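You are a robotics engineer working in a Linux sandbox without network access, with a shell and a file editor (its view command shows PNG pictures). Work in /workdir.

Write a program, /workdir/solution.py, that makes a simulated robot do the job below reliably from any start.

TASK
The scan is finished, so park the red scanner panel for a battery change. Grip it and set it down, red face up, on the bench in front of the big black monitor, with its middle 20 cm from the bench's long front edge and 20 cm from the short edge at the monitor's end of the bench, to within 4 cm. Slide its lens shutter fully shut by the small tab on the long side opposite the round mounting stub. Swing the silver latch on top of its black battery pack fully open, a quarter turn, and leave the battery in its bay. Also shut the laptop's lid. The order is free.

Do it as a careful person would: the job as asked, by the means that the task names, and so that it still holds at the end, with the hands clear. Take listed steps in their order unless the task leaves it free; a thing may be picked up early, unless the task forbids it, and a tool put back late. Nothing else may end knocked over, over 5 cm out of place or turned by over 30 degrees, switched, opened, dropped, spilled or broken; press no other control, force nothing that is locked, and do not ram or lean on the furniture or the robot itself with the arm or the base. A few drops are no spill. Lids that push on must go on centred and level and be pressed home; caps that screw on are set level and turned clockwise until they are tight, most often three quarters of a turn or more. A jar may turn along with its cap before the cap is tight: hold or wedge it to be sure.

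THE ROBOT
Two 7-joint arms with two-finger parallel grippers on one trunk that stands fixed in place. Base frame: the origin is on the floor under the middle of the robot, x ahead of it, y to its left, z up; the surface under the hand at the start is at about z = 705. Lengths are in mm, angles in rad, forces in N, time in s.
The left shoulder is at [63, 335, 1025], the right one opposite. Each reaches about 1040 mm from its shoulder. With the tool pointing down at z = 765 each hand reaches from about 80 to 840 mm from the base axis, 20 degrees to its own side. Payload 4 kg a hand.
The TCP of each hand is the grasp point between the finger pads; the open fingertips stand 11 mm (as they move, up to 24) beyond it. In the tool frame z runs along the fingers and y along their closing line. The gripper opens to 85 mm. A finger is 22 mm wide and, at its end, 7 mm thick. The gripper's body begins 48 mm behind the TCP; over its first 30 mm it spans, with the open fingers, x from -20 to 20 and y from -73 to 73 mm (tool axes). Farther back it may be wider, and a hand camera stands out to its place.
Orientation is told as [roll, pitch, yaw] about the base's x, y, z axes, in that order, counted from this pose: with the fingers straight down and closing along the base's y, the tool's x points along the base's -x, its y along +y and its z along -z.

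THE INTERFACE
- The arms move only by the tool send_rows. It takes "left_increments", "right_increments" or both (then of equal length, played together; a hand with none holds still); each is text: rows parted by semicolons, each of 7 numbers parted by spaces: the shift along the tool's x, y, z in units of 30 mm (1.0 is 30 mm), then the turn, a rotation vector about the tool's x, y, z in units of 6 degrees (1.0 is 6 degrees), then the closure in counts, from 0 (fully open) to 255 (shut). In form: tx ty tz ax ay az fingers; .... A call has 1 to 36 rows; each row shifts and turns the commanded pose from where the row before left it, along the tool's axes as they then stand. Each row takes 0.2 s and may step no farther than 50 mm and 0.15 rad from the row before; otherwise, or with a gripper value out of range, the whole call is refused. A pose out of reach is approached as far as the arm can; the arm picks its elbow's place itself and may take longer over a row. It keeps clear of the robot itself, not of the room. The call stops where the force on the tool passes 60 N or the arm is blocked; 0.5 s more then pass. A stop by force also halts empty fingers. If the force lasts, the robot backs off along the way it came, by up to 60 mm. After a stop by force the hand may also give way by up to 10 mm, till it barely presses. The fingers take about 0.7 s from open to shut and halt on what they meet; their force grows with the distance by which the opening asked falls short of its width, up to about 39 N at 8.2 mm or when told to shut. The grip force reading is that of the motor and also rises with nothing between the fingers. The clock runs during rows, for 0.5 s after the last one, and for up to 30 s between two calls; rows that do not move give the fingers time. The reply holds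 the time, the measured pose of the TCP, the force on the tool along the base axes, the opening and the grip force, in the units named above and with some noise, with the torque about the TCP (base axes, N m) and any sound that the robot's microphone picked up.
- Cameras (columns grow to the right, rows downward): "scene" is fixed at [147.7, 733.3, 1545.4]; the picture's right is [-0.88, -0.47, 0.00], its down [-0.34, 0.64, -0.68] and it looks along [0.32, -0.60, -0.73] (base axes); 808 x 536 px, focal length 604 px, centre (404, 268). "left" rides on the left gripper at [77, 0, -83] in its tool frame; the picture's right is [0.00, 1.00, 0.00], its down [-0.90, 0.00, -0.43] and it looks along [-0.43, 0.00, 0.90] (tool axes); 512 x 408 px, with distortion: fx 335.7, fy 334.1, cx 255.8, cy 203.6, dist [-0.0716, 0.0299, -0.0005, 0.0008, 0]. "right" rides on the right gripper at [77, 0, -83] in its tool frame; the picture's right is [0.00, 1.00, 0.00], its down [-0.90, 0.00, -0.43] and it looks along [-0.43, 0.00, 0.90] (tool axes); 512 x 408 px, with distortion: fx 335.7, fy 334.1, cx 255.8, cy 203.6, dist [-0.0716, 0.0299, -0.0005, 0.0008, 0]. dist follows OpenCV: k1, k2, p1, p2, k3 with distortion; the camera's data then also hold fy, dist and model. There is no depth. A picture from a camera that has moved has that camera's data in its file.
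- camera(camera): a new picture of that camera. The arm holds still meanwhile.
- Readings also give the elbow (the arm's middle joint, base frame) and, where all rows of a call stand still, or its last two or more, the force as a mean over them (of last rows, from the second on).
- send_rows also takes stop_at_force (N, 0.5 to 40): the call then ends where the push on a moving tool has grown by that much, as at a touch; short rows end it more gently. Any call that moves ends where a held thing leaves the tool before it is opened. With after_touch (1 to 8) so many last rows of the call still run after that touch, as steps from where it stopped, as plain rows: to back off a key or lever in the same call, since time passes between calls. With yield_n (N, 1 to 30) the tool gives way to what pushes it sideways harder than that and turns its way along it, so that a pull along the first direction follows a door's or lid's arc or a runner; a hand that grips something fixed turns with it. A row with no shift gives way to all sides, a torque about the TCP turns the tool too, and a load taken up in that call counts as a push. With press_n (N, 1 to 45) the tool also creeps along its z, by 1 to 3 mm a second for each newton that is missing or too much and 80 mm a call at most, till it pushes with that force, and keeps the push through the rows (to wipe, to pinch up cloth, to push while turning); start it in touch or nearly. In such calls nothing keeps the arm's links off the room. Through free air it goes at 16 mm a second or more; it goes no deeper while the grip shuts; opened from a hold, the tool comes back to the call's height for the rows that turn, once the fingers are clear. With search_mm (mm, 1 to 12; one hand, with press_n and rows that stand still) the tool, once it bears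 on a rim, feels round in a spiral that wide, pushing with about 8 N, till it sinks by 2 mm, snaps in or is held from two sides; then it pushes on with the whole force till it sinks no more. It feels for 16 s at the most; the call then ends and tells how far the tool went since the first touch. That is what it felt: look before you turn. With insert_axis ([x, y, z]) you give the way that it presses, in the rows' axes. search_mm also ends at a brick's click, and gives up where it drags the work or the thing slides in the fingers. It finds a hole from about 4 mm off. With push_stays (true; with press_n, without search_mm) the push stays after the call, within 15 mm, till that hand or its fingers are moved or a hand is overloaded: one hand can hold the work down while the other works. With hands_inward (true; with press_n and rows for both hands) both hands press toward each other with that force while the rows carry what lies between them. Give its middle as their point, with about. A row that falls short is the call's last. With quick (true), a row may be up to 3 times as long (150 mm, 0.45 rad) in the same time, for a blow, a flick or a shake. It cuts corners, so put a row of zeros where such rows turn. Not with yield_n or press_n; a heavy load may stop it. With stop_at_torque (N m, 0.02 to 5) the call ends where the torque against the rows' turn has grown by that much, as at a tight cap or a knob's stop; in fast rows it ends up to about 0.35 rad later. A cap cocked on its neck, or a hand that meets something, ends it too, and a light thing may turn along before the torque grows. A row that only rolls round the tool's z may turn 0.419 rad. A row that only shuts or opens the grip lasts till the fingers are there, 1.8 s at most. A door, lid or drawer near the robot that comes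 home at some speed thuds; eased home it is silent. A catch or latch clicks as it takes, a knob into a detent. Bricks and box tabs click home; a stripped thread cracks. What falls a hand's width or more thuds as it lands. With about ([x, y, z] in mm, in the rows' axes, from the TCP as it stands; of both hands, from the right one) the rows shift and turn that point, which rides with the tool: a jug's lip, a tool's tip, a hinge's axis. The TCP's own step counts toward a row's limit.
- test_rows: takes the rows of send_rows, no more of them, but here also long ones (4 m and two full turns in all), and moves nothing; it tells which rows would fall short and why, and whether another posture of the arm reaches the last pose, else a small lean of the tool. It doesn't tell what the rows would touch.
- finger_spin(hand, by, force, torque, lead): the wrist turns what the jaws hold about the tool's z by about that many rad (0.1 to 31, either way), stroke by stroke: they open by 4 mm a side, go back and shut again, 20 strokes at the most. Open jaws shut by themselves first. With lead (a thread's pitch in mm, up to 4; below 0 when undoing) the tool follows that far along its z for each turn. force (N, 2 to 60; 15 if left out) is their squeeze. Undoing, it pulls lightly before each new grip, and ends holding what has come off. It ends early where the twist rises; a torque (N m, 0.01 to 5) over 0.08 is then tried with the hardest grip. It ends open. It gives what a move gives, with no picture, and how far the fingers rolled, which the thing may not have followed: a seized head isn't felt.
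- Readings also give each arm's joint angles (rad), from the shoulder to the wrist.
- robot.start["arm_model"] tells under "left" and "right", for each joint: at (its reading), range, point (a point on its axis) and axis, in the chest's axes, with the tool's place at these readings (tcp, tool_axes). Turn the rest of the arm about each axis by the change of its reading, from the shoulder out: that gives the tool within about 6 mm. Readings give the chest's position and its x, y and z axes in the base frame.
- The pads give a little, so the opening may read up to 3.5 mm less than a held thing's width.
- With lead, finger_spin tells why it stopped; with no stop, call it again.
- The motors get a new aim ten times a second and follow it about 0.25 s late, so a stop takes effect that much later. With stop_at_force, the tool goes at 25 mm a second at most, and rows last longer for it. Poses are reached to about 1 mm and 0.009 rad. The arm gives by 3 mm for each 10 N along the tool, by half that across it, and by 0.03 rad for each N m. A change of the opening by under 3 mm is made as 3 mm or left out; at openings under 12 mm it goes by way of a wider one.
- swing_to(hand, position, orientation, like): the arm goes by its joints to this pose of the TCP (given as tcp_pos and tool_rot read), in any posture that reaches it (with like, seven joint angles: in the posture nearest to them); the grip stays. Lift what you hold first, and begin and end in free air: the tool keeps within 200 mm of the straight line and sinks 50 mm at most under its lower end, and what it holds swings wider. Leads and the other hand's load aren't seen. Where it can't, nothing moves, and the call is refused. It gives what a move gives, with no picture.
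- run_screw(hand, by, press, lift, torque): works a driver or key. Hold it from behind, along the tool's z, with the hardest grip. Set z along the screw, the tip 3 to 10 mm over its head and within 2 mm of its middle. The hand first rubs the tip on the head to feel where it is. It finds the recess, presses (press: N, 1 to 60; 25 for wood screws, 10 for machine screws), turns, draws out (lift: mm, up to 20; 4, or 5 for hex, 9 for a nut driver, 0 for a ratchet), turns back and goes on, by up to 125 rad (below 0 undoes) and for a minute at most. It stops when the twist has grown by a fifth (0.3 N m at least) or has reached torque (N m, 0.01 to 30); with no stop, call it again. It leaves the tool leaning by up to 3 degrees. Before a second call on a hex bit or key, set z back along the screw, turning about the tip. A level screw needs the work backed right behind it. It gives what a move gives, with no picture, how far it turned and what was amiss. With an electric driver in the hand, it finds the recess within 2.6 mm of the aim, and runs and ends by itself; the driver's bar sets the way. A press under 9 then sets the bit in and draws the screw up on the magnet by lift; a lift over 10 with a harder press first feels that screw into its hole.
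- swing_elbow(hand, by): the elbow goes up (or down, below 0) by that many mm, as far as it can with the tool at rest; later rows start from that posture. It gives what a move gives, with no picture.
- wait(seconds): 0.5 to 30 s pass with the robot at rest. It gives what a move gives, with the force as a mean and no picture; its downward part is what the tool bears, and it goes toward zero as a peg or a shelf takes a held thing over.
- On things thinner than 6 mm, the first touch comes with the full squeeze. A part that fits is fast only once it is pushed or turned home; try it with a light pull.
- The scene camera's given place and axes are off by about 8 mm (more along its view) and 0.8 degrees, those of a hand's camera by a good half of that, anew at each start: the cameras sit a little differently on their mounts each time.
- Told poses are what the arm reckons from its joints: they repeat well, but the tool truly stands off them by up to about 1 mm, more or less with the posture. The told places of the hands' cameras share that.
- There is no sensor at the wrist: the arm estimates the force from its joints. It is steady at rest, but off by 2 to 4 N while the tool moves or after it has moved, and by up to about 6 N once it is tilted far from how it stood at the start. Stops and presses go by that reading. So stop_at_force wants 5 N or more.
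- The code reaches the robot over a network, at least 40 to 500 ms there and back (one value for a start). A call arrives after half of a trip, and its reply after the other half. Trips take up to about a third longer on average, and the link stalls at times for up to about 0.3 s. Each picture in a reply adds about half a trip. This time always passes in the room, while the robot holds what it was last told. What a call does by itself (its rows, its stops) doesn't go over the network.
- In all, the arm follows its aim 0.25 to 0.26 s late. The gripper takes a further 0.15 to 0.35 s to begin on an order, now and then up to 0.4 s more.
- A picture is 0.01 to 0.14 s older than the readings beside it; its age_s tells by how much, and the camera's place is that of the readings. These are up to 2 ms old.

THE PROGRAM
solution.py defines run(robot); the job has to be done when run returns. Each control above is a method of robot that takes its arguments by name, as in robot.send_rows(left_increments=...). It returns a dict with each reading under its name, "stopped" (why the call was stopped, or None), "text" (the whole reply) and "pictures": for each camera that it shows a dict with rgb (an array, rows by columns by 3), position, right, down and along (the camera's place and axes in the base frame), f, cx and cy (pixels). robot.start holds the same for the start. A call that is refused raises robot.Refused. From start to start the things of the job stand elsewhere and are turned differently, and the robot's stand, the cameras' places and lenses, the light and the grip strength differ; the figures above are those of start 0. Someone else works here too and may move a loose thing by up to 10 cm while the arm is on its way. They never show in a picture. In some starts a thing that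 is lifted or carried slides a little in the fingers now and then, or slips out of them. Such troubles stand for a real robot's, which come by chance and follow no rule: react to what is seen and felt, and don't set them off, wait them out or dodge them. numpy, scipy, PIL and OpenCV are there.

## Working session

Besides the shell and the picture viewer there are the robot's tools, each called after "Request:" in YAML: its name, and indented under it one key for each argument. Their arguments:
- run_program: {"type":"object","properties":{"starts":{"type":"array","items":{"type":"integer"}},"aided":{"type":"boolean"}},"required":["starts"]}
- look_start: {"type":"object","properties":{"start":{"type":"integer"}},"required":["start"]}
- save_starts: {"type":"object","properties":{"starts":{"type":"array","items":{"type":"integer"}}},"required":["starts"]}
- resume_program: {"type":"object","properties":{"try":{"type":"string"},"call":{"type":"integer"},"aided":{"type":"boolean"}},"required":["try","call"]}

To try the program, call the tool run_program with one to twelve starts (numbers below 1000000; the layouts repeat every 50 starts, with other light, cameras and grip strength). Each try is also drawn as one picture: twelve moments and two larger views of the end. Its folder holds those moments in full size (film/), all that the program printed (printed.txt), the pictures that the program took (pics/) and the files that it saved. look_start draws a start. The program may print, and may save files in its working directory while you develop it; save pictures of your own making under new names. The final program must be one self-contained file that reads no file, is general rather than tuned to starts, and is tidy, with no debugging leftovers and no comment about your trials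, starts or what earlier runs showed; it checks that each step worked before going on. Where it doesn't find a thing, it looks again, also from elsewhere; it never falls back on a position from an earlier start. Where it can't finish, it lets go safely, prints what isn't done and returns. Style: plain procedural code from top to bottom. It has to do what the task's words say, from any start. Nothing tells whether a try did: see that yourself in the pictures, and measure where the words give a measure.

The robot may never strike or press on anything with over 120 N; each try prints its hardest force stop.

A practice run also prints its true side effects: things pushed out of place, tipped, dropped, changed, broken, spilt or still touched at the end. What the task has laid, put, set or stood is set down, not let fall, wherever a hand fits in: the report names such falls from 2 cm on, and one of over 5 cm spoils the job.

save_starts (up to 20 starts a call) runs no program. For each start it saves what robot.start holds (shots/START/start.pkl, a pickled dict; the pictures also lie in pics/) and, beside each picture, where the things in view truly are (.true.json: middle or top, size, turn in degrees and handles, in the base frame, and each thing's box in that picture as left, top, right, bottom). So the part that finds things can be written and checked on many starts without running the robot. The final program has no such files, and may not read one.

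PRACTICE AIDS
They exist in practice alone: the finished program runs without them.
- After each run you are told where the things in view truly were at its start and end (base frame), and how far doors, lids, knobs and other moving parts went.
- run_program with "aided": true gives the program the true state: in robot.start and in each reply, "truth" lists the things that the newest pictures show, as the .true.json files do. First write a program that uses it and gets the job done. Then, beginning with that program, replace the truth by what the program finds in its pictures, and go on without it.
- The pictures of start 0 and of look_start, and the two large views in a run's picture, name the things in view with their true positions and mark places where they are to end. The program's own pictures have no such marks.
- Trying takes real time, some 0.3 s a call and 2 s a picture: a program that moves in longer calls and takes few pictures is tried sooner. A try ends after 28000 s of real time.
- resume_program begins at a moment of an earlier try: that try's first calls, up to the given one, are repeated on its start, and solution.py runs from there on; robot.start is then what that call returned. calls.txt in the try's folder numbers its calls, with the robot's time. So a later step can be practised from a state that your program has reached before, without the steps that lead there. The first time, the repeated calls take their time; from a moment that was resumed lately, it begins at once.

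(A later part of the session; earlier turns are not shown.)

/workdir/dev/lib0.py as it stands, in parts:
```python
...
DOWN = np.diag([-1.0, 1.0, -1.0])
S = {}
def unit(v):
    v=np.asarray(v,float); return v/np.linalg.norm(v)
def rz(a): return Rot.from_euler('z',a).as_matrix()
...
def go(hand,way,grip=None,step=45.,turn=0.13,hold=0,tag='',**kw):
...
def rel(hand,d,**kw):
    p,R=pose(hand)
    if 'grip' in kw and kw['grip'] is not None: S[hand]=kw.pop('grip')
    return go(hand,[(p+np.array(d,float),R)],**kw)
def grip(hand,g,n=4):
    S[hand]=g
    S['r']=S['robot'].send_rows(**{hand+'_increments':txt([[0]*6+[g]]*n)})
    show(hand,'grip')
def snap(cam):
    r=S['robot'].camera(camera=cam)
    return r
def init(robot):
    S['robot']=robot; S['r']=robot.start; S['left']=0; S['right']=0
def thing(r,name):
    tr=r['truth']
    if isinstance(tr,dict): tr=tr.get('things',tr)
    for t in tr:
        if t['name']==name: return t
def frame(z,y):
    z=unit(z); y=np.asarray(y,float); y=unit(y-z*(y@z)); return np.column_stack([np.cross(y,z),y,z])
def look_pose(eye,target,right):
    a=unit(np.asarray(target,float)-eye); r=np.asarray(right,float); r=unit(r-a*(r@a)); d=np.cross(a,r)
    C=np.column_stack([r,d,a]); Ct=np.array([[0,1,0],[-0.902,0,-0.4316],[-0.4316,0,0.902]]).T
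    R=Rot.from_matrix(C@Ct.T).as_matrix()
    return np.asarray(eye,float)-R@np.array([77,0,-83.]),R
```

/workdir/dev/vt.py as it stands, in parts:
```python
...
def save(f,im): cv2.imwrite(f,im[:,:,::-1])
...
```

```bash
cd /workdir/runs; cat $(ls -d * | tail -1)/printed.txt
```

```text
 t=3.4 right [417.7, -217.1, 902.2] [0.0, 0.208, -1.574] F [0.2, 0.4, 0.3] T [-0.02, 0.09, 0.09] w 85.0 0.0 stop None
 t=4.6 right [415.5, -194.1, 804.5] [0.0, 0.206, -1.572] F [0.4, -0.8, 1.0] T [0.2, -0.23, 0.24] w 85.0 0.0 stop None
 t=7.9 right [418.0, -180.8, 735.7] [-0.005, 0.215, -1.572] F [0.6, -0.6, 1.8] T [-0.13, -0.07, 0.34] w 85.0 0.1 stop None
grip t=10.1 right [415.6, -178.9, 737.6] [-0.004, 0.209, -1.574] F [-2.5, 0.0, 7.2] T [-0.22, 0.49, -0.24] w 37.4 27.9 stop None
 t=11.4 right [416.0, -180.4, 744.1] [-0.007, 0.19, -1.574] F [0.9, 3.3, -14.0] T [-0.64, 0.12, -0.14] w 37.4 28.4 stop None
    truth ([417.0, -89.0, 758.0], 90.0, 2, [705.0, 811.0]) 34.0
 t=12.9 right [417.4, -181.9, 757.2] [-0.003, 0.161, -1.569] F [-0.2, -1.5, -18.3] T [-1.56, 0.08, 0.18] w 37.4 28.7 stop None
    truth ([418.0, -91.0, 765.0], 90.0, 5, [704.0, 826.0]) 34.0
 t=14.3 right [417.6, -183.9, 776.6] [0.01, 0.182, -1.562] F [-1.2, -0.8, -20.0] T [-2.02, -0.52, 0.33] w 37.4 28.5 stop None
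    truth ([418.0, -93.0, 787.0], 90.0, 4, [726.0, 847.0]) 34.0
 t=16.1 right [418.4, -184.4, 791.4] [0.002, 0.22, -1.569] F [0.5, -0.2, -20.1] T [-2.27, -0.26, -0.02] w 37.4 28.8 stop None
    truth ([419.0, -93.0, 804.0], 90.0, 2, [749.0, 859.0]) 34.0
 t=17.9 right [418.4, -183.3, 804.5] [0.002, 0.211, -1.568] F [0.4, -0.7, -20.9] T [-2.23, -0.3, 0.11] w 37.4 28.5 stop None
    truth ([419.0, -93.0, 817.0], 90.0, 2, [761.0, 873.0]) 34.0
 t=20.1 right [417.7, -182.0, 819.8] [0.0, 0.211, -1.568] F [-0.5, -1.7, -21.1] T [-2.1, -0.45, 0.07] w 37.4 28.3 stop None
    truth ([418.0, -91.0, 832.0], 90.0, 2, [776.0, 888.0]) 34.0
 t=21.6 right [418.1, -182.2, 834.0] [0.002, 0.211, -1.568] F [0.4, 0.5, -20.7] T [-2.47, -0.35, 0.02] w 37.4 28.4 stop None
    truth ([418.0, -91.0, 846.0], 90.0, 2, [790.0, 902.0]) 34.0
 t=30.3 right [418.1, -182.3, 834.0] [0.002, 0.211, -1.568] F [0.2, 0.5, -20.6] T [-2.47, -0.37, 0.02] w 37.4 28.5 stop None
    truth ([418.0, -91.0, 846.0], 90.0, 2, [790.0, 902.0]) 34.0
 t=31.7 right [417.9, -182.6, 820.3] [0.002, 0.211, -1.568] F [0.0, -0.4, -20.5] T [-2.28, -0.56, 0.13] w 37.4 28.1 stop None
 t=33.1 right [417.4, -182.3, 806.0] [0.002, 0.211, -1.568] F [-0.4, -0.1, -21.0] T [-2.26, -0.65, 0.22] w 37.4 28.6 stop None
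 t=34.4 right [417.4, -181.8, 791.8] [0.002, 0.211, -1.568] F [0.6, -0.6, -21.0] T [-2.24, -0.28, 0.26] w 37.4 28.2 stop None
 t=35.8 right [417.2, -181.7, 778.2] [0.002, 0.211, -1.568] F [0.5, -0.2, -20.4] T [-2.31, -0.13, 0.25] w 37.4 27.8 stop None
 t=37.1 right [417.5, -182.1, 764.2] [0.002, 0.211, -1.568] F [0.6, -0.1, -20.5] T [-2.49, -0.26, 0.02] w 37.4 28.5 stop None
 t=38.5 right [417.1, -181.7, 750.0] [0.002, 0.211, -1.568] F [-0.6, -0.6, -20.8] T [-2.34, -0.47, 0.07] w 37.4 28.3 stop None
 t=39.9 right [417.8, -182.6, 739.0] [-0.008, 0.248, -1.569] F [0.0, -2.3, -11.9] T [-0.75, -0.77, 0.36] w 37.4 28.4 stop None
    truth ([418.0, -92.0, 755.0], 90.0, 0, [705.0, 805.0]) 34.0
grip t=42.5 right [417.4, -182.3, 738.7] [-0.007, 0.246, -1.567] F [0.3, 0.4, 0.8] T [0.03, -0.12, 0.17] w 85.0 0.1 stop None
 t=44.6 right [416.7, -207.4, 884.0] [-0.003, 0.215, -1.569] F [-0.5, -0.4, 0.5] T [-0.08, -0.05, 0.17] w 85.0 0.1 stop None
 t=46.3 right [418.8, -239.0, 897.4] [0.007, 0.309, -1.564] F [-0.4, 0.0, 0.5] T [-0.02, -0.2, -0.01] w 85.0 0.2 stop None
 t=48.2 right [417.5, -205.1, 803.3] [-0.002, 0.316, -1.574] F [-0.3, -1.4, 0.8] T [0.25, -0.21, 0.17] w 85.0 0.0 stop None
 t=51.5 right [418.0, -186.1, 736.0] [-0.003, 0.314, -1.574] F [-0.4, -1.4, 1.7] T [0.18, -0.18, 0.28] w 85.0 0.1 stop None
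grip t=53.5 right [418.4, -186.2, 736.8] [-0.007, 0.312, -1.578] F [5.1, -1.1, 1.6] T [0.24, 0.35, 0.67] w 51.9 20.1 stop None
 t=55.4 right [416.1, -186.0, 750.5] [-0.007, 0.314, -1.574] F [-1.2, 1.0, -3.4] T [0.13, -0.57, -0.1] w 37.4 29.2 stop stopped in row 4 (right hand): the held thing left the tool; the commanded pose is now the measured one
    truth ([417.0, -94.0, 755.0], 90.0, 0, [705.0, 804.0]) 34.0
 t=56.8 right [415.3, -185.0, 759.8] [-0.012, 0.307, -1.581] F [-0.7, 2.3, -13.7] T [0.34, 0.0, -0.31] w 37.4 28.5 stop None
    truth ([416.0, -92.0, 760.0], 90.0, 3, [705.0, 815.0]) 34.0
 t=58.3 right [415.1, -186.1, 773.1] [-0.019, 0.286, -1.583] F [-0.8, 2.0, -15.7] T [-1.35, -0.09, -0.29] w 37.4 28.4 stop None
    truth ([416.0, -93.0, 767.0], 89.0, 6, [704.0, 830.0]) 34.0
 t=59.7 right [415.4, -188.0, 791.9] [-0.007, 0.295, -1.571] F [-1.1, -0.8, -19.1] T [-1.96, -0.31, 0.37] w 37.4 28.7 stop None
    truth ([416.0, -95.0, 786.0], 90.0, 6, [722.0, 850.0]) 34.0
 t=61.4 right [416.1, -188.5, 805.1] [-0.006, 0.312, -1.576] F [0.0, 0.5, -20.8] T [-2.14, -0.43, 0.21] w 37.4 29.0 stop None
    truth ([417.0, -95.0, 801.0], 89.0, 6, [738.0, 864.0]) 34.0
 t=63.5 right [415.6, -186.3, 820.8] [-0.005, 0.314, -1.569] F [-0.2, -1.4, -20.7] T [-1.89, -0.5, 0.14] w 37.4 28.8 stop None
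    truth ([416.0, -93.0, 816.0], 90.0, 5, [753.0, 879.0]) 34.0
 t=65.0 right [416.0, -187.1, 834.5] [-0.005, 0.314, -1.571] F [-0.1, 0.2, -20.8] T [-2.27, -0.41, 0.17] w 37.4 28.6 stop None
    truth ([416.0, -94.0, 830.0], 90.0, 5, [767.0, 893.0]) 34.0
 t=73.6 right [416.0, -187.0, 834.4] [-0.005, 0.314, -1.571] F [-0.1, 0.2, -20.7] T [-2.29, -0.41, 0.18] w 37.4 28.7 stop None
    truth ([416.0, -94.0, 830.0], 90.0, 5, [767.0, 893.0]) 34.0
 t=75.1 right [415.6, -187.2, 820.2] [-0.005, 0.314, -1.569] F [0.2, 0.1, -20.2] T [-2.32, -0.32, 0.07] w 37.4 28.9 stop None
 t=76.5 right [415.8, -187.1, 806.5] [-0.005, 0.314, -1.571] F [0.7, -0.4, -19.2] T [-2.17, -0.18, 0.18] w 37.4 28.9 stop None
 t=77.8 right [415.5, -187.2, 792.0] [-0.005, 0.314, -1.569] F [0.7, 0.7, -20.1] T [-2.33, -0.13, 0.15] w 37.4 28.8 stop None
 t=79.2 right [415.0, -187.5, 778.2] [-0.007, 0.314, -1.571] F [0.0, 0.0, -20.2] T [-2.36, -0.3, 0.17] w 37.4 28.5 stop None
 t=80.5 right [416.2, -187.9, 765.9] [-0.019, 0.333, -1.578] F [0.2, -1.6, -15.8] T [-1.71, -0.04, 0.07] w 37.4 28.3 stop None
 t=81.9 right [417.1, -188.7, 756.3] [-0.015, 0.379, -1.571] F [2.1, -7.7, -6.1] T [-0.28, 0.28, 0.59] w 37.4 28.7 stop None
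 t=83.2 right [417.2, -189.2, 750.4] [-0.012, 0.389, -1.569] F [-1.8, -7.5, 9.1] T [-0.12, -0.32, 0.28] w 37.4 28.8 stop None
    truth ([417.0, -96.0, 755.0], 90.0, 0, [705.0, 804.0]) 34.0
grip t=86.0 right [416.2, -188.8, 736.4] [-0.01, 0.312, -1.574] F [1.6, 0.3, 0.8] T [-0.31, 0.18, 0.26] w 84.6 0.0 stop None
 t=87.4 right [415.7, -234.8, 879.3] [-0.007, 0.314, -1.574] F [0.4, 0.4, -0.7] T [-0.06, 0.05, 0.17] w 84.6 0.1 stop None
```

```bash
cd /workdir/dev && cat > e3.py <<'EOF'
def tr(cam='scene'):
    r=snap(cam)
    P=thing(r,'red scanner panel'); s=thing(r,'lens shutter'); l=thing(r,'battery latch'); d=thing(r,'laptop lid')
    print('    truth',P and (P['centre'],P['yaw'],P['tilt']), s and s['now'], l and l['now'], d and d['now'], [x for x in S['r']['text'].split('\n') if 'sound' in x or 'heard' in x])
def run(robot):
    init(robot)
    P=thing(robot.start,'red scanner panel'); c=np.array(P['centre']); c[2]=705; A=rz(np.radians(P['yaw']))
    W=lambda *v: c+A@np.array(v,float)
    h='right'
    for g in (50,100,150,180,200,215,230,255,170):
        grip(h,g,3)
    R=frame([0,0,-1],-A[:,1])
    go(h,[(W(141,45,150),R)])
    snap(h)
    go(h,[(W(141,45,50),R)],stop_at_force=8)
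    snap(h)
    for i in range(7):
        rel(h,A@[0,-7,0],hold=3); tr()
    rel(h,A@[0,6,0]); rel(h,[0,0,130]); tr(h)
    R=frame([0,0,-1],A[:,0])
    grip(h,195,3)
    go(h,[(W(-44,91,200),R)]); snap(h)
    go(h,[(W(-44,91,130),R)],stop_at_force=8); tr(h)
    pv=W(-44,52,130); p0=W(-44,91,130)
    for a in (10,20,30,45,60,75,90,100,110,115):
        Q=rz(-np.radians(a))
        go(h,[(pv+Q@(p0-pv),Q@R)],hold=3); tr(h)
    Q=rz(-np.radians(92)); go(h,[(pv+Q@(p0-pv),Q@R)],hold=3)
    rel(h,[0,0,130]); tr(h)
    go(h,[(np.array([330,-400,1150.]),DOWN)])
    h='left'
    L=thing(robot.start,'laptop lid'); pv=np.array(L['pivot'])
    for eye,tg in [((330,330,1300),(420,330,705)),((520,245,1250),(750,245,750)),((450,245,1000),(800,245,850))]:
        p,R=look_pose(np.array(eye,float),tg,[0,1,0])
        go(h,[(p,R)]); snap(h)
    ax=unit([-0.05,1,0]); f=np.cross(ax,[0,0,1])
    grip(h,255,3)
    def at(a,pitch,rad=240,off=14):
        a=np.radians(a); t=np.radians(pitch)
        u=-f*np.cos(a)+np.array([0,0,1])*np.sin(a); n=f*np.sin(a)+np.array([0,0,1])*np.cos(a)
        z=f*np.sin(t)-np.array([0,0,1])*np.cos(t)
        return pv+u*rad+n*off-z*24,frame(z,ax)
    p,R=at(84,40)
    go(h,[(p+[-30,0,90],R)]); snap(h)
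    go(h,[(p,R)],stop_at_force=8); tr()
    for a in (76,68,60,50,40,30,20,12,6,2):
        go(h,[at(a,40*a/84)],hold=3,turn=0.07,step=20); tr()
    rel(h,[0,0,-25],stop_at_force=12); tr()
    print(S['r']['text'])
    rel(h,[0,0,150]); tr()
    grip(h,0,3)
    p,R=look_pose(np.array((520,245,1250),float),(750,245,750),[0,1,0])
    go(h,[(p,R)]); snap(h)
EOF
cat lib0.py e3.py > ../solution.py
```

```text
(no output)
```

Request:
run_program:
  starts: [4]
  aided: true

```text
start 4: the program ran to its end; ended at 109 s after 97 calls; force stops 0; side effects: none; picture: runs/005_start4/film.png
truly, at the start (base frame, mm): red scanner panel middle [417.0, -88.0, 755.0], turned 90.0 degrees; bench space in front of the monitor top [420.0, 330.0, 705.0], turned -90.0 degrees; lens shutter middle [397.0, 38.0, 742.0], slid to 34.0 (shut 0.0, open 34.0); battery latch middle [332.0, -131.0, 811.0], turned to 0.0 degrees (shut 0.0, open 90.0); laptop lid middle [870.0, 243.0, 877.0], turned to 75.0 degrees (shut 0.0, open 110.0); battery pack middle [311.0, -131.0, 789.0], turned 90.0 degrees; scanner scan key middle [498.0, -128.0, 775.0], slid to -0.0 (shut 0.0, open 2.0)
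truly, at the end (base frame, mm): red scanner panel middle [438.0, -88.0, 755.0], turned 91.0 degrees; bench space in front of the monitor top [420.0, 330.0, 705.0], turned -90.0 degrees; lens shutter middle [450.0, 38.0, 742.0], slid to 0.0 (shut 0.0, open 34.0); battery latch middle [376.0, -102.0, 811.0], turned to 72.5 degrees (shut 0.0, open 90.0); laptop lid middle [767.0, 239.0, 747.0], turned to -0.0 degrees (shut 0.0, open 110.0); battery pack middle [333.0, -134.0, 789.0], turned 91.0 degrees
truly, parts that move: lens shutter slides from 0 (shut) to 34 (open) mm: 34 at the start, -0 to 34 on the way, 0 at the end; battery latch turns from 0 (shut) to 90 (open) degrees: 0 at the start, 0 to 90 on the way, 72.5 at the end; laptop lid turns from 0 (shut) to 110 (open) degrees: 75 at the start, -0 to 75 on the way, -0 at the end; scanner scan key slides from 0 (shut) to 2 (open) mm: -0 at the start, -0 to -0 on the way, -0 at the end; scanner power key slides from 0 (shut) to 2 (open) mm: -0 at the start, -0 to -0 on the way, -0 at the end; laptop enter key slides from 0 (shut) to 2 (open) mm: -0 at the start, -0 to -0 on the way, -0 at the end; laptop space key slides from 0 (shut) to 2 (open) mm: -0 at the start, -0 to -0 on the way, -0 at the end; laptop escape key slides from 0 (shut) to 2 (open) mm: -0 at the start, -0 to -0 on the way, -0 at the end
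uth ([438.0, -88.0, 755.0], 91.0, 0) 0.0 72.5 29.6 []
 t=96.8 left [678.7, 233.9, 863.4] [0.0, -0.169, 0.05] F [0.1, -0.5, 0.4] T [0.15, -0.01, -0.02] w 0.0 21.2 stop None
    truth ([438.0, -88.0, 755.0], 91.0, 0) 0.0 72.5 20.0 []
 t=98.5 left [668.8, 233.0, 833.0] [0.004, -0.1, 0.051] F [-0.5, -0.4, -0.7] T [0.09, -0.01, 0.08] w 0.0 21.7 stop None
    truth ([438.0, -88.0, 755.0], 91.0, 0) 0.0 72.5 12.6 []
 t=100.1 left [664.9, 233.0, 807.8] [-0.002, -0.049, 0.05] F [0.2, -0.6, 0.2] T [0.05, 0.02, -0.02] w 0.0 21.5 stop None
    truth ([438.0, -88.0, 755.0], 91.0, 0) 0.0 72.5 6.7 []
 t=101.5 left [663.7, 233.5, 790.8] [-0.002, -0.019, 0.051] F [0.2, -1.4, -0.4] T [0.35, 0.02, 0.13] w 0.0 21.8 stop None
    truth ([438.0, -88.0, 755.0], 91.0, 0) None 72.5 2.9 []
 t=103.4 left [663.9, 233.3, 777.3] [-0.002, -0.019, 0.051] F [-0.4, -1.2, 1.0] T [0.26, 0.06, -0.05] w 0.0 18.9 stop stopped in row 1 (left hand): the force on the tool changed by as much as was asked; the commanded pose now lies on the row's line, as far along as the tool got
    truth ([438.0, -88.0, 755.0], 91.0, 0) None 72.5 -0.0 ['heard: thud']
clock: 103.4
left_tcp_pos: [663.9, 233.3, 777.3]
left_tool_rot: [-0.002, -0.019, 0.051]
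left_ft_force: [-0.4, -1.2, 1.0]
left_torque: [0.26, 0.06, -0.05]
left_gripper_width: 0.0
left_grip_force: 18.9
left_joint angles: [-0.127, 1.066, -0.635, 1.187, 0.642, 1.063, 2.539]
left_elbow: [422.9, 383.0, 1232.0]
right_tcp_pos: [332.0, -399.7, 1149.2]
right_tool_rot: [0.005, 0.005, -0.002]
right_ft_force: [-0.2, 0.3, 0.9]
right_torque: [-0.03, -0.19, 0.1]
right_gripper_width: 19.9
right_grip_force: 0.0
right_joint angles: [1.145, -0.279, 1.056, 1.625, 0.237, 1.66, 3.054]
right_elbow: [21.9, -434.1, 1431.1]
left joints allow a turn about the tool's z of: [0.698, -6.283]
chest position: [0.0, -0.0, 1024.6]
chest axes: [[1.0, 0.0, 0.0], [0.0, 1.0, 0.0], [0.0, 0.0, 1.0]]
heard: thud
stopped in row 1 (left hand): the force on the tool changed by as much as was asked; the commanded pose now lies on the row's line, as far along as the tool got
 t=105.0 left [663.8, 233.1, 927.2] [-0.002, -0.021, 0.051] F [-0.7, -0.6, -0.4] T [0.12, -0.12, 0.05] w 0.0 21.4 stop None
    truth ([438.0, -88.0, 755.0], 91.0, 0) 0.0 72.5 -0.0 []
grip t=107.2 left [663.9, 232.9, 926.6] [-0.002, -0.019, 0.051] F [-1.2, -0.8, -0.3] T [0.03, -0.15, 0.0] w 85.0 0.0 stop None
 t=109.0 left [595.8, 245.3, 1165.9] [0.0, 0.014, 0.003] F [0.5, -0.5, -0.2] T [0.18, 0.09, -0.11] w 85.0 0.1 stop None
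```

```bash
cd /workdir/runs; cat $(ls -d * | tail -1)/printed.txt | sed 's/stop None//' | cut -c1-190
```

```text
grip t=1.4 right [354.6, -124.9, 1199.7] [0.0, 0.0, 0.0] F [-0.2, 0.3, 0.1] T [-0.04, -0.01, -0.01] w 68.2 0.2 
grip t=3.0 right [354.6, -124.8, 1199.7] [0.0, 0.0, 0.0] F [-0.2, 0.3, 0.1] T [-0.04, -0.02, -0.01] w 52.3 0.0 
grip t=4.5 right [354.6, -124.8, 1199.7] [0.0, 0.0, 0.0] F [-0.2, 0.3, 0.1] T [-0.05, -0.01, 0.0] w 35.1 0.1 
grip t=6.1 right [354.7, -124.9, 1199.7] [0.0, 0.0, 0.0] F [-0.2, 0.3, 0.1] T [-0.05, -0.01, 0.0] w 25.4 0.0 
grip t=7.6 right [354.7, -124.9, 1199.7] [0.0, 0.0, 0.0] F [-0.2, 0.3, 0.0] T [-0.05, -0.02, 0.0] w 18.3 0.0 
grip t=9.0 right [354.6, -124.9, 1199.7] [0.0, 0.0, 0.0] F [-0.2, 0.3, 0.0] T [-0.04, -0.03, 0.0] w 13.3 0.1 
grip t=10.3 right [354.6, -124.9, 1199.7] [0.0, 0.0, 0.0] F [-0.2, 0.3, 0.0] T [-0.05, 0.0, 0.0] w 9.0 0.0 
grip t=11.9 right [354.7, -124.9, 1199.7] [0.0, 0.0, 0.0] F [-0.2, 0.3, 0.1] T [-0.05, 0.01, 0.0] w 0.0 23.4 
grip t=13.6 right [354.6, -124.8, 1199.7] [0.0, 0.0, 0.0] F [-0.3, 0.3, 0.0] T [-0.05, -0.02, -0.01] w 28.1 0.1 
 t=16.8 right [370.9, 52.9, 854.4] [0.0, -0.005, -1.569] F [0.4, -0.6, 0.2] T [0.12, -0.06, 0.22] w 28.1 0.1 
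 t=21.4 right [373.3, 53.3, 756.2] [-0.003, 0.004, -1.567] F [0.4, 0.7, 1.3] T [-0.22, -0.18, 0.09] w 28.1 0.0 
 t=22.8 right [379.9, 53.1, 755.4] [-0.003, 0.004, -1.567] F [-0.5, 0.2, 0.1] T [0.0, -0.3, 0.07] w 28.1 0.1 
    truth ([417.0, -88.0, 755.0], 90.0, 0) 34.0 0.0 75.0 []
 t=24.3 right [386.3, 53.0, 755.7] [-0.003, 0.004, -1.567] F [-1.6, -0.8, 0.5] T [0.07, -0.06, 0.15] w 28.1 0.3 
    truth ([417.0, -88.0, 755.0], 90.0, 0) 29.2 0.0 75.0 []
 t=25.8 right [393.8, 53.2, 755.9] [-0.003, 0.004, -1.567] F [-0.6, -0.9, 0.3] T [0.02, -0.17, 0.12] w 28.1 0.1 
    truth ([417.0, -88.0, 755.0], 90.0, 0) 21.5 0.0 75.0 []
 t=27.2 right [400.6, 53.0, 755.9] [-0.003, 0.004, -1.567] F [-1.6, -1.0, 0.2] T [-0.03, -0.16, 0.02] w 28.1 0.4 
    truth ([417.0, -88.0, 755.0], 90.0, 0) 15.1 0.0 75.0 []
 t=28.6 right [407.9, 53.0, 755.9] [-0.003, 0.004, -1.567] F [-1.9, 1.0, 0.3] T [-0.14, -0.3, 0.03] w 28.1 0.4 
    truth ([417.0, -88.0, 755.0], 90.0, 0) 7.6 0.0 75.0 []
 t=30.1 right [414.7, 52.9, 755.7] [-0.003, 0.005, -1.567] F [-1.7, 0.1, 0.6] T [0.0, -0.23, 0.03] w 28.1 1.2 
    truth ([417.0, -88.0, 755.0], 90.0, 0) 0.9 0.0 75.0 []
 t=31.6 right [416.7, 53.2, 755.6] [-0.014, 0.002, -1.566] F [-7.5, -1.1, 2.3] T [-0.17, -0.11, 0.05] w 29.2 3.8 
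    truth ([417.0, -88.0, 755.0], 90.0, 0) -0.0 0.0 75.0 []
 t=32.4 right [415.6, 53.1, 756.0] [-0.005, 0.004, -1.567] F [-2.0, -0.3, 0.9] T [-0.14, -0.38, 0.06] w 28.5 0.6 
 t=34.3 right [415.0, 53.5, 884.8] [-0.003, 0.004, -1.567] F [0.7, -0.1, 0.7] T [0.24, -0.04, 0.06] w 28.1 0.0 
    truth ([417.0, -87.0, 755.0], 90.0, 0) -0.0 0.0 75.0 []
grip t=36.5 right [415.1, 53.5, 886.0] [-0.003, 0.004, -1.567] F [0.8, -0.3, -0.6] T [0.22, -0.03, 0.03] w 19.9 0.1 
 t=39.6 right [325.2, -131.5, 904.9] [0.005, -0.005, -0.003] F [-0.2, -0.6, 0.2] T [0.09, -0.14, 0.09] w 19.9 0.0 
 t=43.1 right [326.1, -132.5, 834.8] [-0.002, 0.003, -0.004] F [-0.2, 0.7, 0.9] T [-0.09, -0.3, 0.22] w 19.9 0.0 
    truth ([417.0, -87.0, 755.0], 90.0, 0) -0.0 0.0 75.0 []
 t=44.7 right [326.2, -125.4, 834.6] [-0.002, 0.004, -0.171] F [-0.4, -0.5, 0.2] T [0.09, -0.24, 0.15] w 19.9 0.4 
    truth ([417.0, -87.0, 755.0], 90.0, 0) 0.0 0.6 75.0 []
 t=46.4 right [328.9, -118.7, 834.8] [0.002, 0.0, -0.351] F [0.8, -1.2, 0.7] T [0.14, 0.0, -0.16] w 19.9 0.0 
    truth ([417.0, -87.0, 755.0], 90.0, 0) 0.0 11.4 75.0 []
 t=48.0 right [330.3, -112.5, 835.0] [-0.003, -0.004, -0.522] F [-0.2, -1.0, 0.6] T [0.23, -0.19, 0.14] w 19.9 0.1 
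    truth ([417.0, -87.0, 755.0], 90.0, 0) 0.0 21.3 75.0 []
 t=49.8 right [338.0, -104.5, 835.1] [0.005, 0.0, -0.785] F [-0.8, -1.2, 0.5] T [0.14, -0.47, 0.12] w 19.9 0.0 
    truth ([417.0, -87.0, 755.0], 90.0, 0) 0.0 38.0 75.0 []
 t=51.7 right [345.7, -98.0, 835.2] [0.002, 0.002, -1.049] F [0.7, -0.5, 0.6] T [0.12, -0.06, 0.06] w 19.9 0.1 
    truth ([417.0, -87.0, 755.0], 90.0, 0) 0.0 52.7 75.0 []
 t=53.5 right [354.2, -94.2, 835.2] [0.0, 0.002, -1.302] F [-0.5, -0.8, 1.1] T [0.12, -0.29, 0.11] w 19.9 0.0 
    truth ([417.0, -87.0, 755.0], 90.0, 0) 0.0 67.1 75.0 []
 t=55.3 right [365.7, -93.3, 834.4] [0.0, -0.003, -1.576] F [-0.5, 0.0, -0.4] T [-0.03, -0.29, -0.1] w 19.9 0.1 
    truth ([417.0, -87.0, 755.0], 90.0, 0) 0.0 84.1 75.0 []
 t=57.0 right [369.6, -93.8, 834.7] [-0.005, -0.005, -1.745] F [-3.5, -1.0, 0.9] T [0.12, 0.05, 0.29] w 20.3 1.1 
    truth ([417.0, -87.0, 755.0], 90.0, 0) -0.0 90.0 75.0 ['heard: click']
 t=58.6 right [369.2, -95.4, 834.5] [-0.016, -0.006, -1.906] F [-17.1, 0.4, 3.6] T [-0.18, -0.01, 0.29] w 22.2 7.3 
    truth ([417.0, -88.0, 755.0], 90.0, 0) 0.0 90.0 75.0 []
 t=60.0 right [387.0, -97.0, 834.3] [0.012, 0.004, -2.014] F [-9.4, -1.4, -1.0] T [-0.1, -0.21, 0.12] w 21.1 3.2 
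    truth ([438.0, -88.0, 755.0], 91.0, 0) 0.0 90.0 75.0 []
 t=62.1 right [371.8, -92.0, 836.8] [0.01, 0.003, -1.616] F [0.4, 0.3, -0.3] T [0.19, -0.08, 0.12] w 19.9 0.0 
 t=63.2 right [371.2, -93.0, 967.0] [0.012, 0.005, -1.616] F [0.6, -0.3, 0.2] T [0.1, -0.05, 0.1] w 19.9 0.1 
    truth ([438.0, -88.0, 755.0], 91.0, 0) 0.0 72.5 75.0 []
 t=67.1 right [331.9, -399.7, 1149.2] [0.005, 0.005, 0.0] F [0.2, 1.1, 0.5] T [-0.08, -0.03, 0.09] w 19.9 0.1 
 t=69.5 left [378.7, 330.7, 1198.3] [-0.005, 0.278, 0.002] F [-0.4, -1.4, -0.3] T [0.35, 0.0, -0.04] w 85.0 0.0 
 t=71.4 left [594.9, 243.2, 1161.1] [0.003, 0.039, -0.009] F [-0.7, -0.3, -0.3] T [0.07, 0.01, -0.06] w 85.0 0.0 
 t=74.5 left [563.6, 245.8, 987.7] [-0.002, -0.726, 0.005] F [0.5, -0.9, -0.4] T [-0.07, 0.1, 0.03] w 85.0 0.0 
grip t=76.7 left [563.8, 246.0, 988.2] [-0.004, -0.726, 0.007] F [0.6, -0.9, 0.0] T [-0.05, 0.16, -0.02] w 0.0 22.2 
 t=79.5 left [846.3, 243.4, 1094.0] [0.007, -0.698, 0.042] F [-0.4, -1.8, -0.2] T [0.13, -0.09, 0.01] w 0.0 21.9 
 t=83.9 left [876.7, 243.2, 1002.6] [0.005, -0.698, 0.051] F [-0.4, -1.1, 1.1] T [0.05, 0.08, -0.03] w 0.0 21.4 
    truth ([438.0, -88.0, 755.0], 91.0, 0) 0.0 72.5 75.0 []
 t=85.6 left [845.0, 242.7, 1002.3] [-0.002, -0.632, 0.045] F [3.6, 0.5, 2.0] T [0.04, 0.25, -0.09] w 0.0 22.0 
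    truth ([438.0, -88.0, 755.0], 91.0, 0) 0.0 72.5 71.9 []
 t=87.2 left [812.6, 240.1, 991.7] [-0.007, -0.564, 0.056] F [-0.2, -0.2, -0.3] T [-0.07, 0.09, -0.13] w 0.0 22.1 
    truth ([438.0, -88.0, 755.0], 91.0, 0) 0.0 72.5 65.3 []
 t=89.6 left [784.6, 239.5, 981.0] [0.002, -0.504, 0.05] F [1.6, -0.6, 0.6] T [0.03, 0.02, 0.11] w 0.0 21.8 
    truth ([438.0, -88.0, 755.0], 91.0, 0) 0.0 72.5 59.0 []
 t=91.5 left [749.9, 236.9, 959.9] [0.0, -0.41, 0.054] F [1.1, -0.8, 2.5] T [-0.03, 0.06, 0.0] w 0.0 21.8 
    truth ([438.0, -88.0, 755.0], 91.0, 0) 0.0 72.5 48.8 []
 t=93.3 left [719.6, 235.9, 932.3] [0.002, -0.332, 0.044] F [0.4, 0.1, 0.1] T [0.02, 0.09, -0.02] w 0.0 21.9 
    truth ([438.0, -88.0, 755.0], 91.0, 0) 0.0 72.5 38.7 []
 t=95.0 left [697.0, 234.3, 900.4] [-0.004, -0.248, 0.052] F [0.8, -0.6, 0.8] T [0.05, 0.12, -0.03] w 0.0 19.1 
    truth ([438.0, -88.0, 755.0], 91.0, 0) 0.0 72.5 29.6 []
 t=96.8 left [678.7, 233.9, 863.4] [0.0, -0.169, 0.05] F [0.1, -0.5, 0.4] T [0.15, -0.01, -0.02] w 0.0 21.2 
    truth ([438.0, -88.0, 755.0], 91.0, 0) 0.0 72.5 20.0 []
 t=98.5 left [668.8, 233.0, 833.0] [0.004, -0.1, 0.051] F [-0.5, -0.4, -0.7] T [0.09, -0.01, 0.08] w 0.0 21.7 
    truth ([438.0, -88.0, 755.0], 91.0, 0) 0.0 72.5 12.6 []
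 t=100.1 left [664.9, 233.0, 807.8] [-0.002, -0.049, 0.05] F [0.2, -0.6, 0.2] T [0.05, 0.02, -0.02] w 0.0 21.5 
    truth ([438.0, -88.0, 755.0], 91.0, 0) 0.0 72.5 6.7 []
 t=101.5 left [663.7, 233.5, 790.8] [-0.002, -0.019, 0.051] F [0.2, -1.4, -0.4] T [0.35, 0.02, 0.13] w 0.0 21.8 
    truth ([438.0, -88.0, 755.0], 91.0, 0) None 72.5 2.9 []
 t=103.4 left [663.9, 233.3, 777.3] [-0.002, -0.019, 0.051] F [-0.4, -1.2, 1.0] T [0.26, 0.06, -0.05] w 0.0 18.9 stop stopped in row 1 (left hand): the force on the tool changed by as much a
    truth ([438.0, -88.0, 755.0], 91.0, 0) None 72.5 -0.0 ['heard: thud']
clock: 103.4
left_tcp_pos: [663.9, 233.3, 777.3]
left_tool_rot: [-0.002, -0.019, 0.051]
left_ft_force: [-0.4, -1.2, 1.0]
left_torque: [0.26, 0.06, -0.05]
left_gripper_width: 0.0
left_grip_force: 18.9
left_joint angles: [-0.127, 1.066, -0.635, 1.187, 0.642, 1.063, 2.539]
left_elbow: [422.9, 383.0, 1232.0]
right_tcp_pos: [332.0, -399.7, 1149.2]
right_tool_rot: [0.005, 0.005, -0.002]
right_ft_force: [-0.2, 0.3, 0.9]
right_torque: [-0.03, -0.19, 0.1]
right_gripper_width: 19.9
right_grip_force: 0.0
right_joint angles: [1.145, -0.279, 1.056, 1.625, 0.237, 1.66, 3.054]
right_elbow: [21.9, -434.1, 1431.1]
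left joints allow a turn about the tool's z of: [0.698, -6.283]
chest position: [0.0, -0.0, 1024.6]
chest axes: [[1.0, 0.0, 0.0], [0.0, 1.0, 0.0], [0.0, 0.0, 1.0]]
heard: thud
stopped in row 1 (left hand): the force on the tool changed by as much as was asked; the commanded pose now lies on the row's line, as far along as the tool got
 t=105.0 left [663.8, 233.1, 927.2] [-0.002, -0.021, 0.051] F [-0.7, -0.6, -0.4] T [0.12, -0.12, 0.05] w 0.0 21.4 
    truth ([438.0, -88.0, 755.0], 91.0, 0) 0.0 72.5 -0.0 []
grip t=107.2 left [663.9, 232.9, 926.6] [-0.002, -0.019, 0.051] F [-1.2, -0.8, -0.3] T [0.03, -0.15, 0.0] w 85.0 0.0 
 t=109.0 left [595.8, 245.3, 1165.9] [0.0, 0.014, 0.003] F [0.5, -0.5, -0.2] T [0.18, 0.09, -0.11] w 85.0 0.1 
```

```bash
cd /workdir/runs/005_start4/pics; ls *_left.png *_right.png | tr '\n' ' '; python3 -c "
from PIL import Image
import glob
L=sorted(glob.glob('*_left.png'))[1:]; R=sorted(glob.glob('*_right.png'))[1:]
fs=L+[R[0],R[1],R[2],R[3],R[4],R[-1]]
W=Image.new('RGB',(512*4,408*3))
for j,f in enumerate(fs): W.paste(Image.open(f),((j%4)*512,(j//4)*408))
W.save('/tmp/a.png')
"
```

```text
000_left.png 000_right.png 013_right.png 016_right.png 033_right.png 037_right.png 039_right.png 042_right.png 044_right.png 046_right.png 049_right.png 051_right.png 053_right.png 056_right.png 058_right.png 060_right.png 062_right.png 066_right.png 070_left.png 072_left.png 075_left.png 079_left.png 108_left.png 
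```

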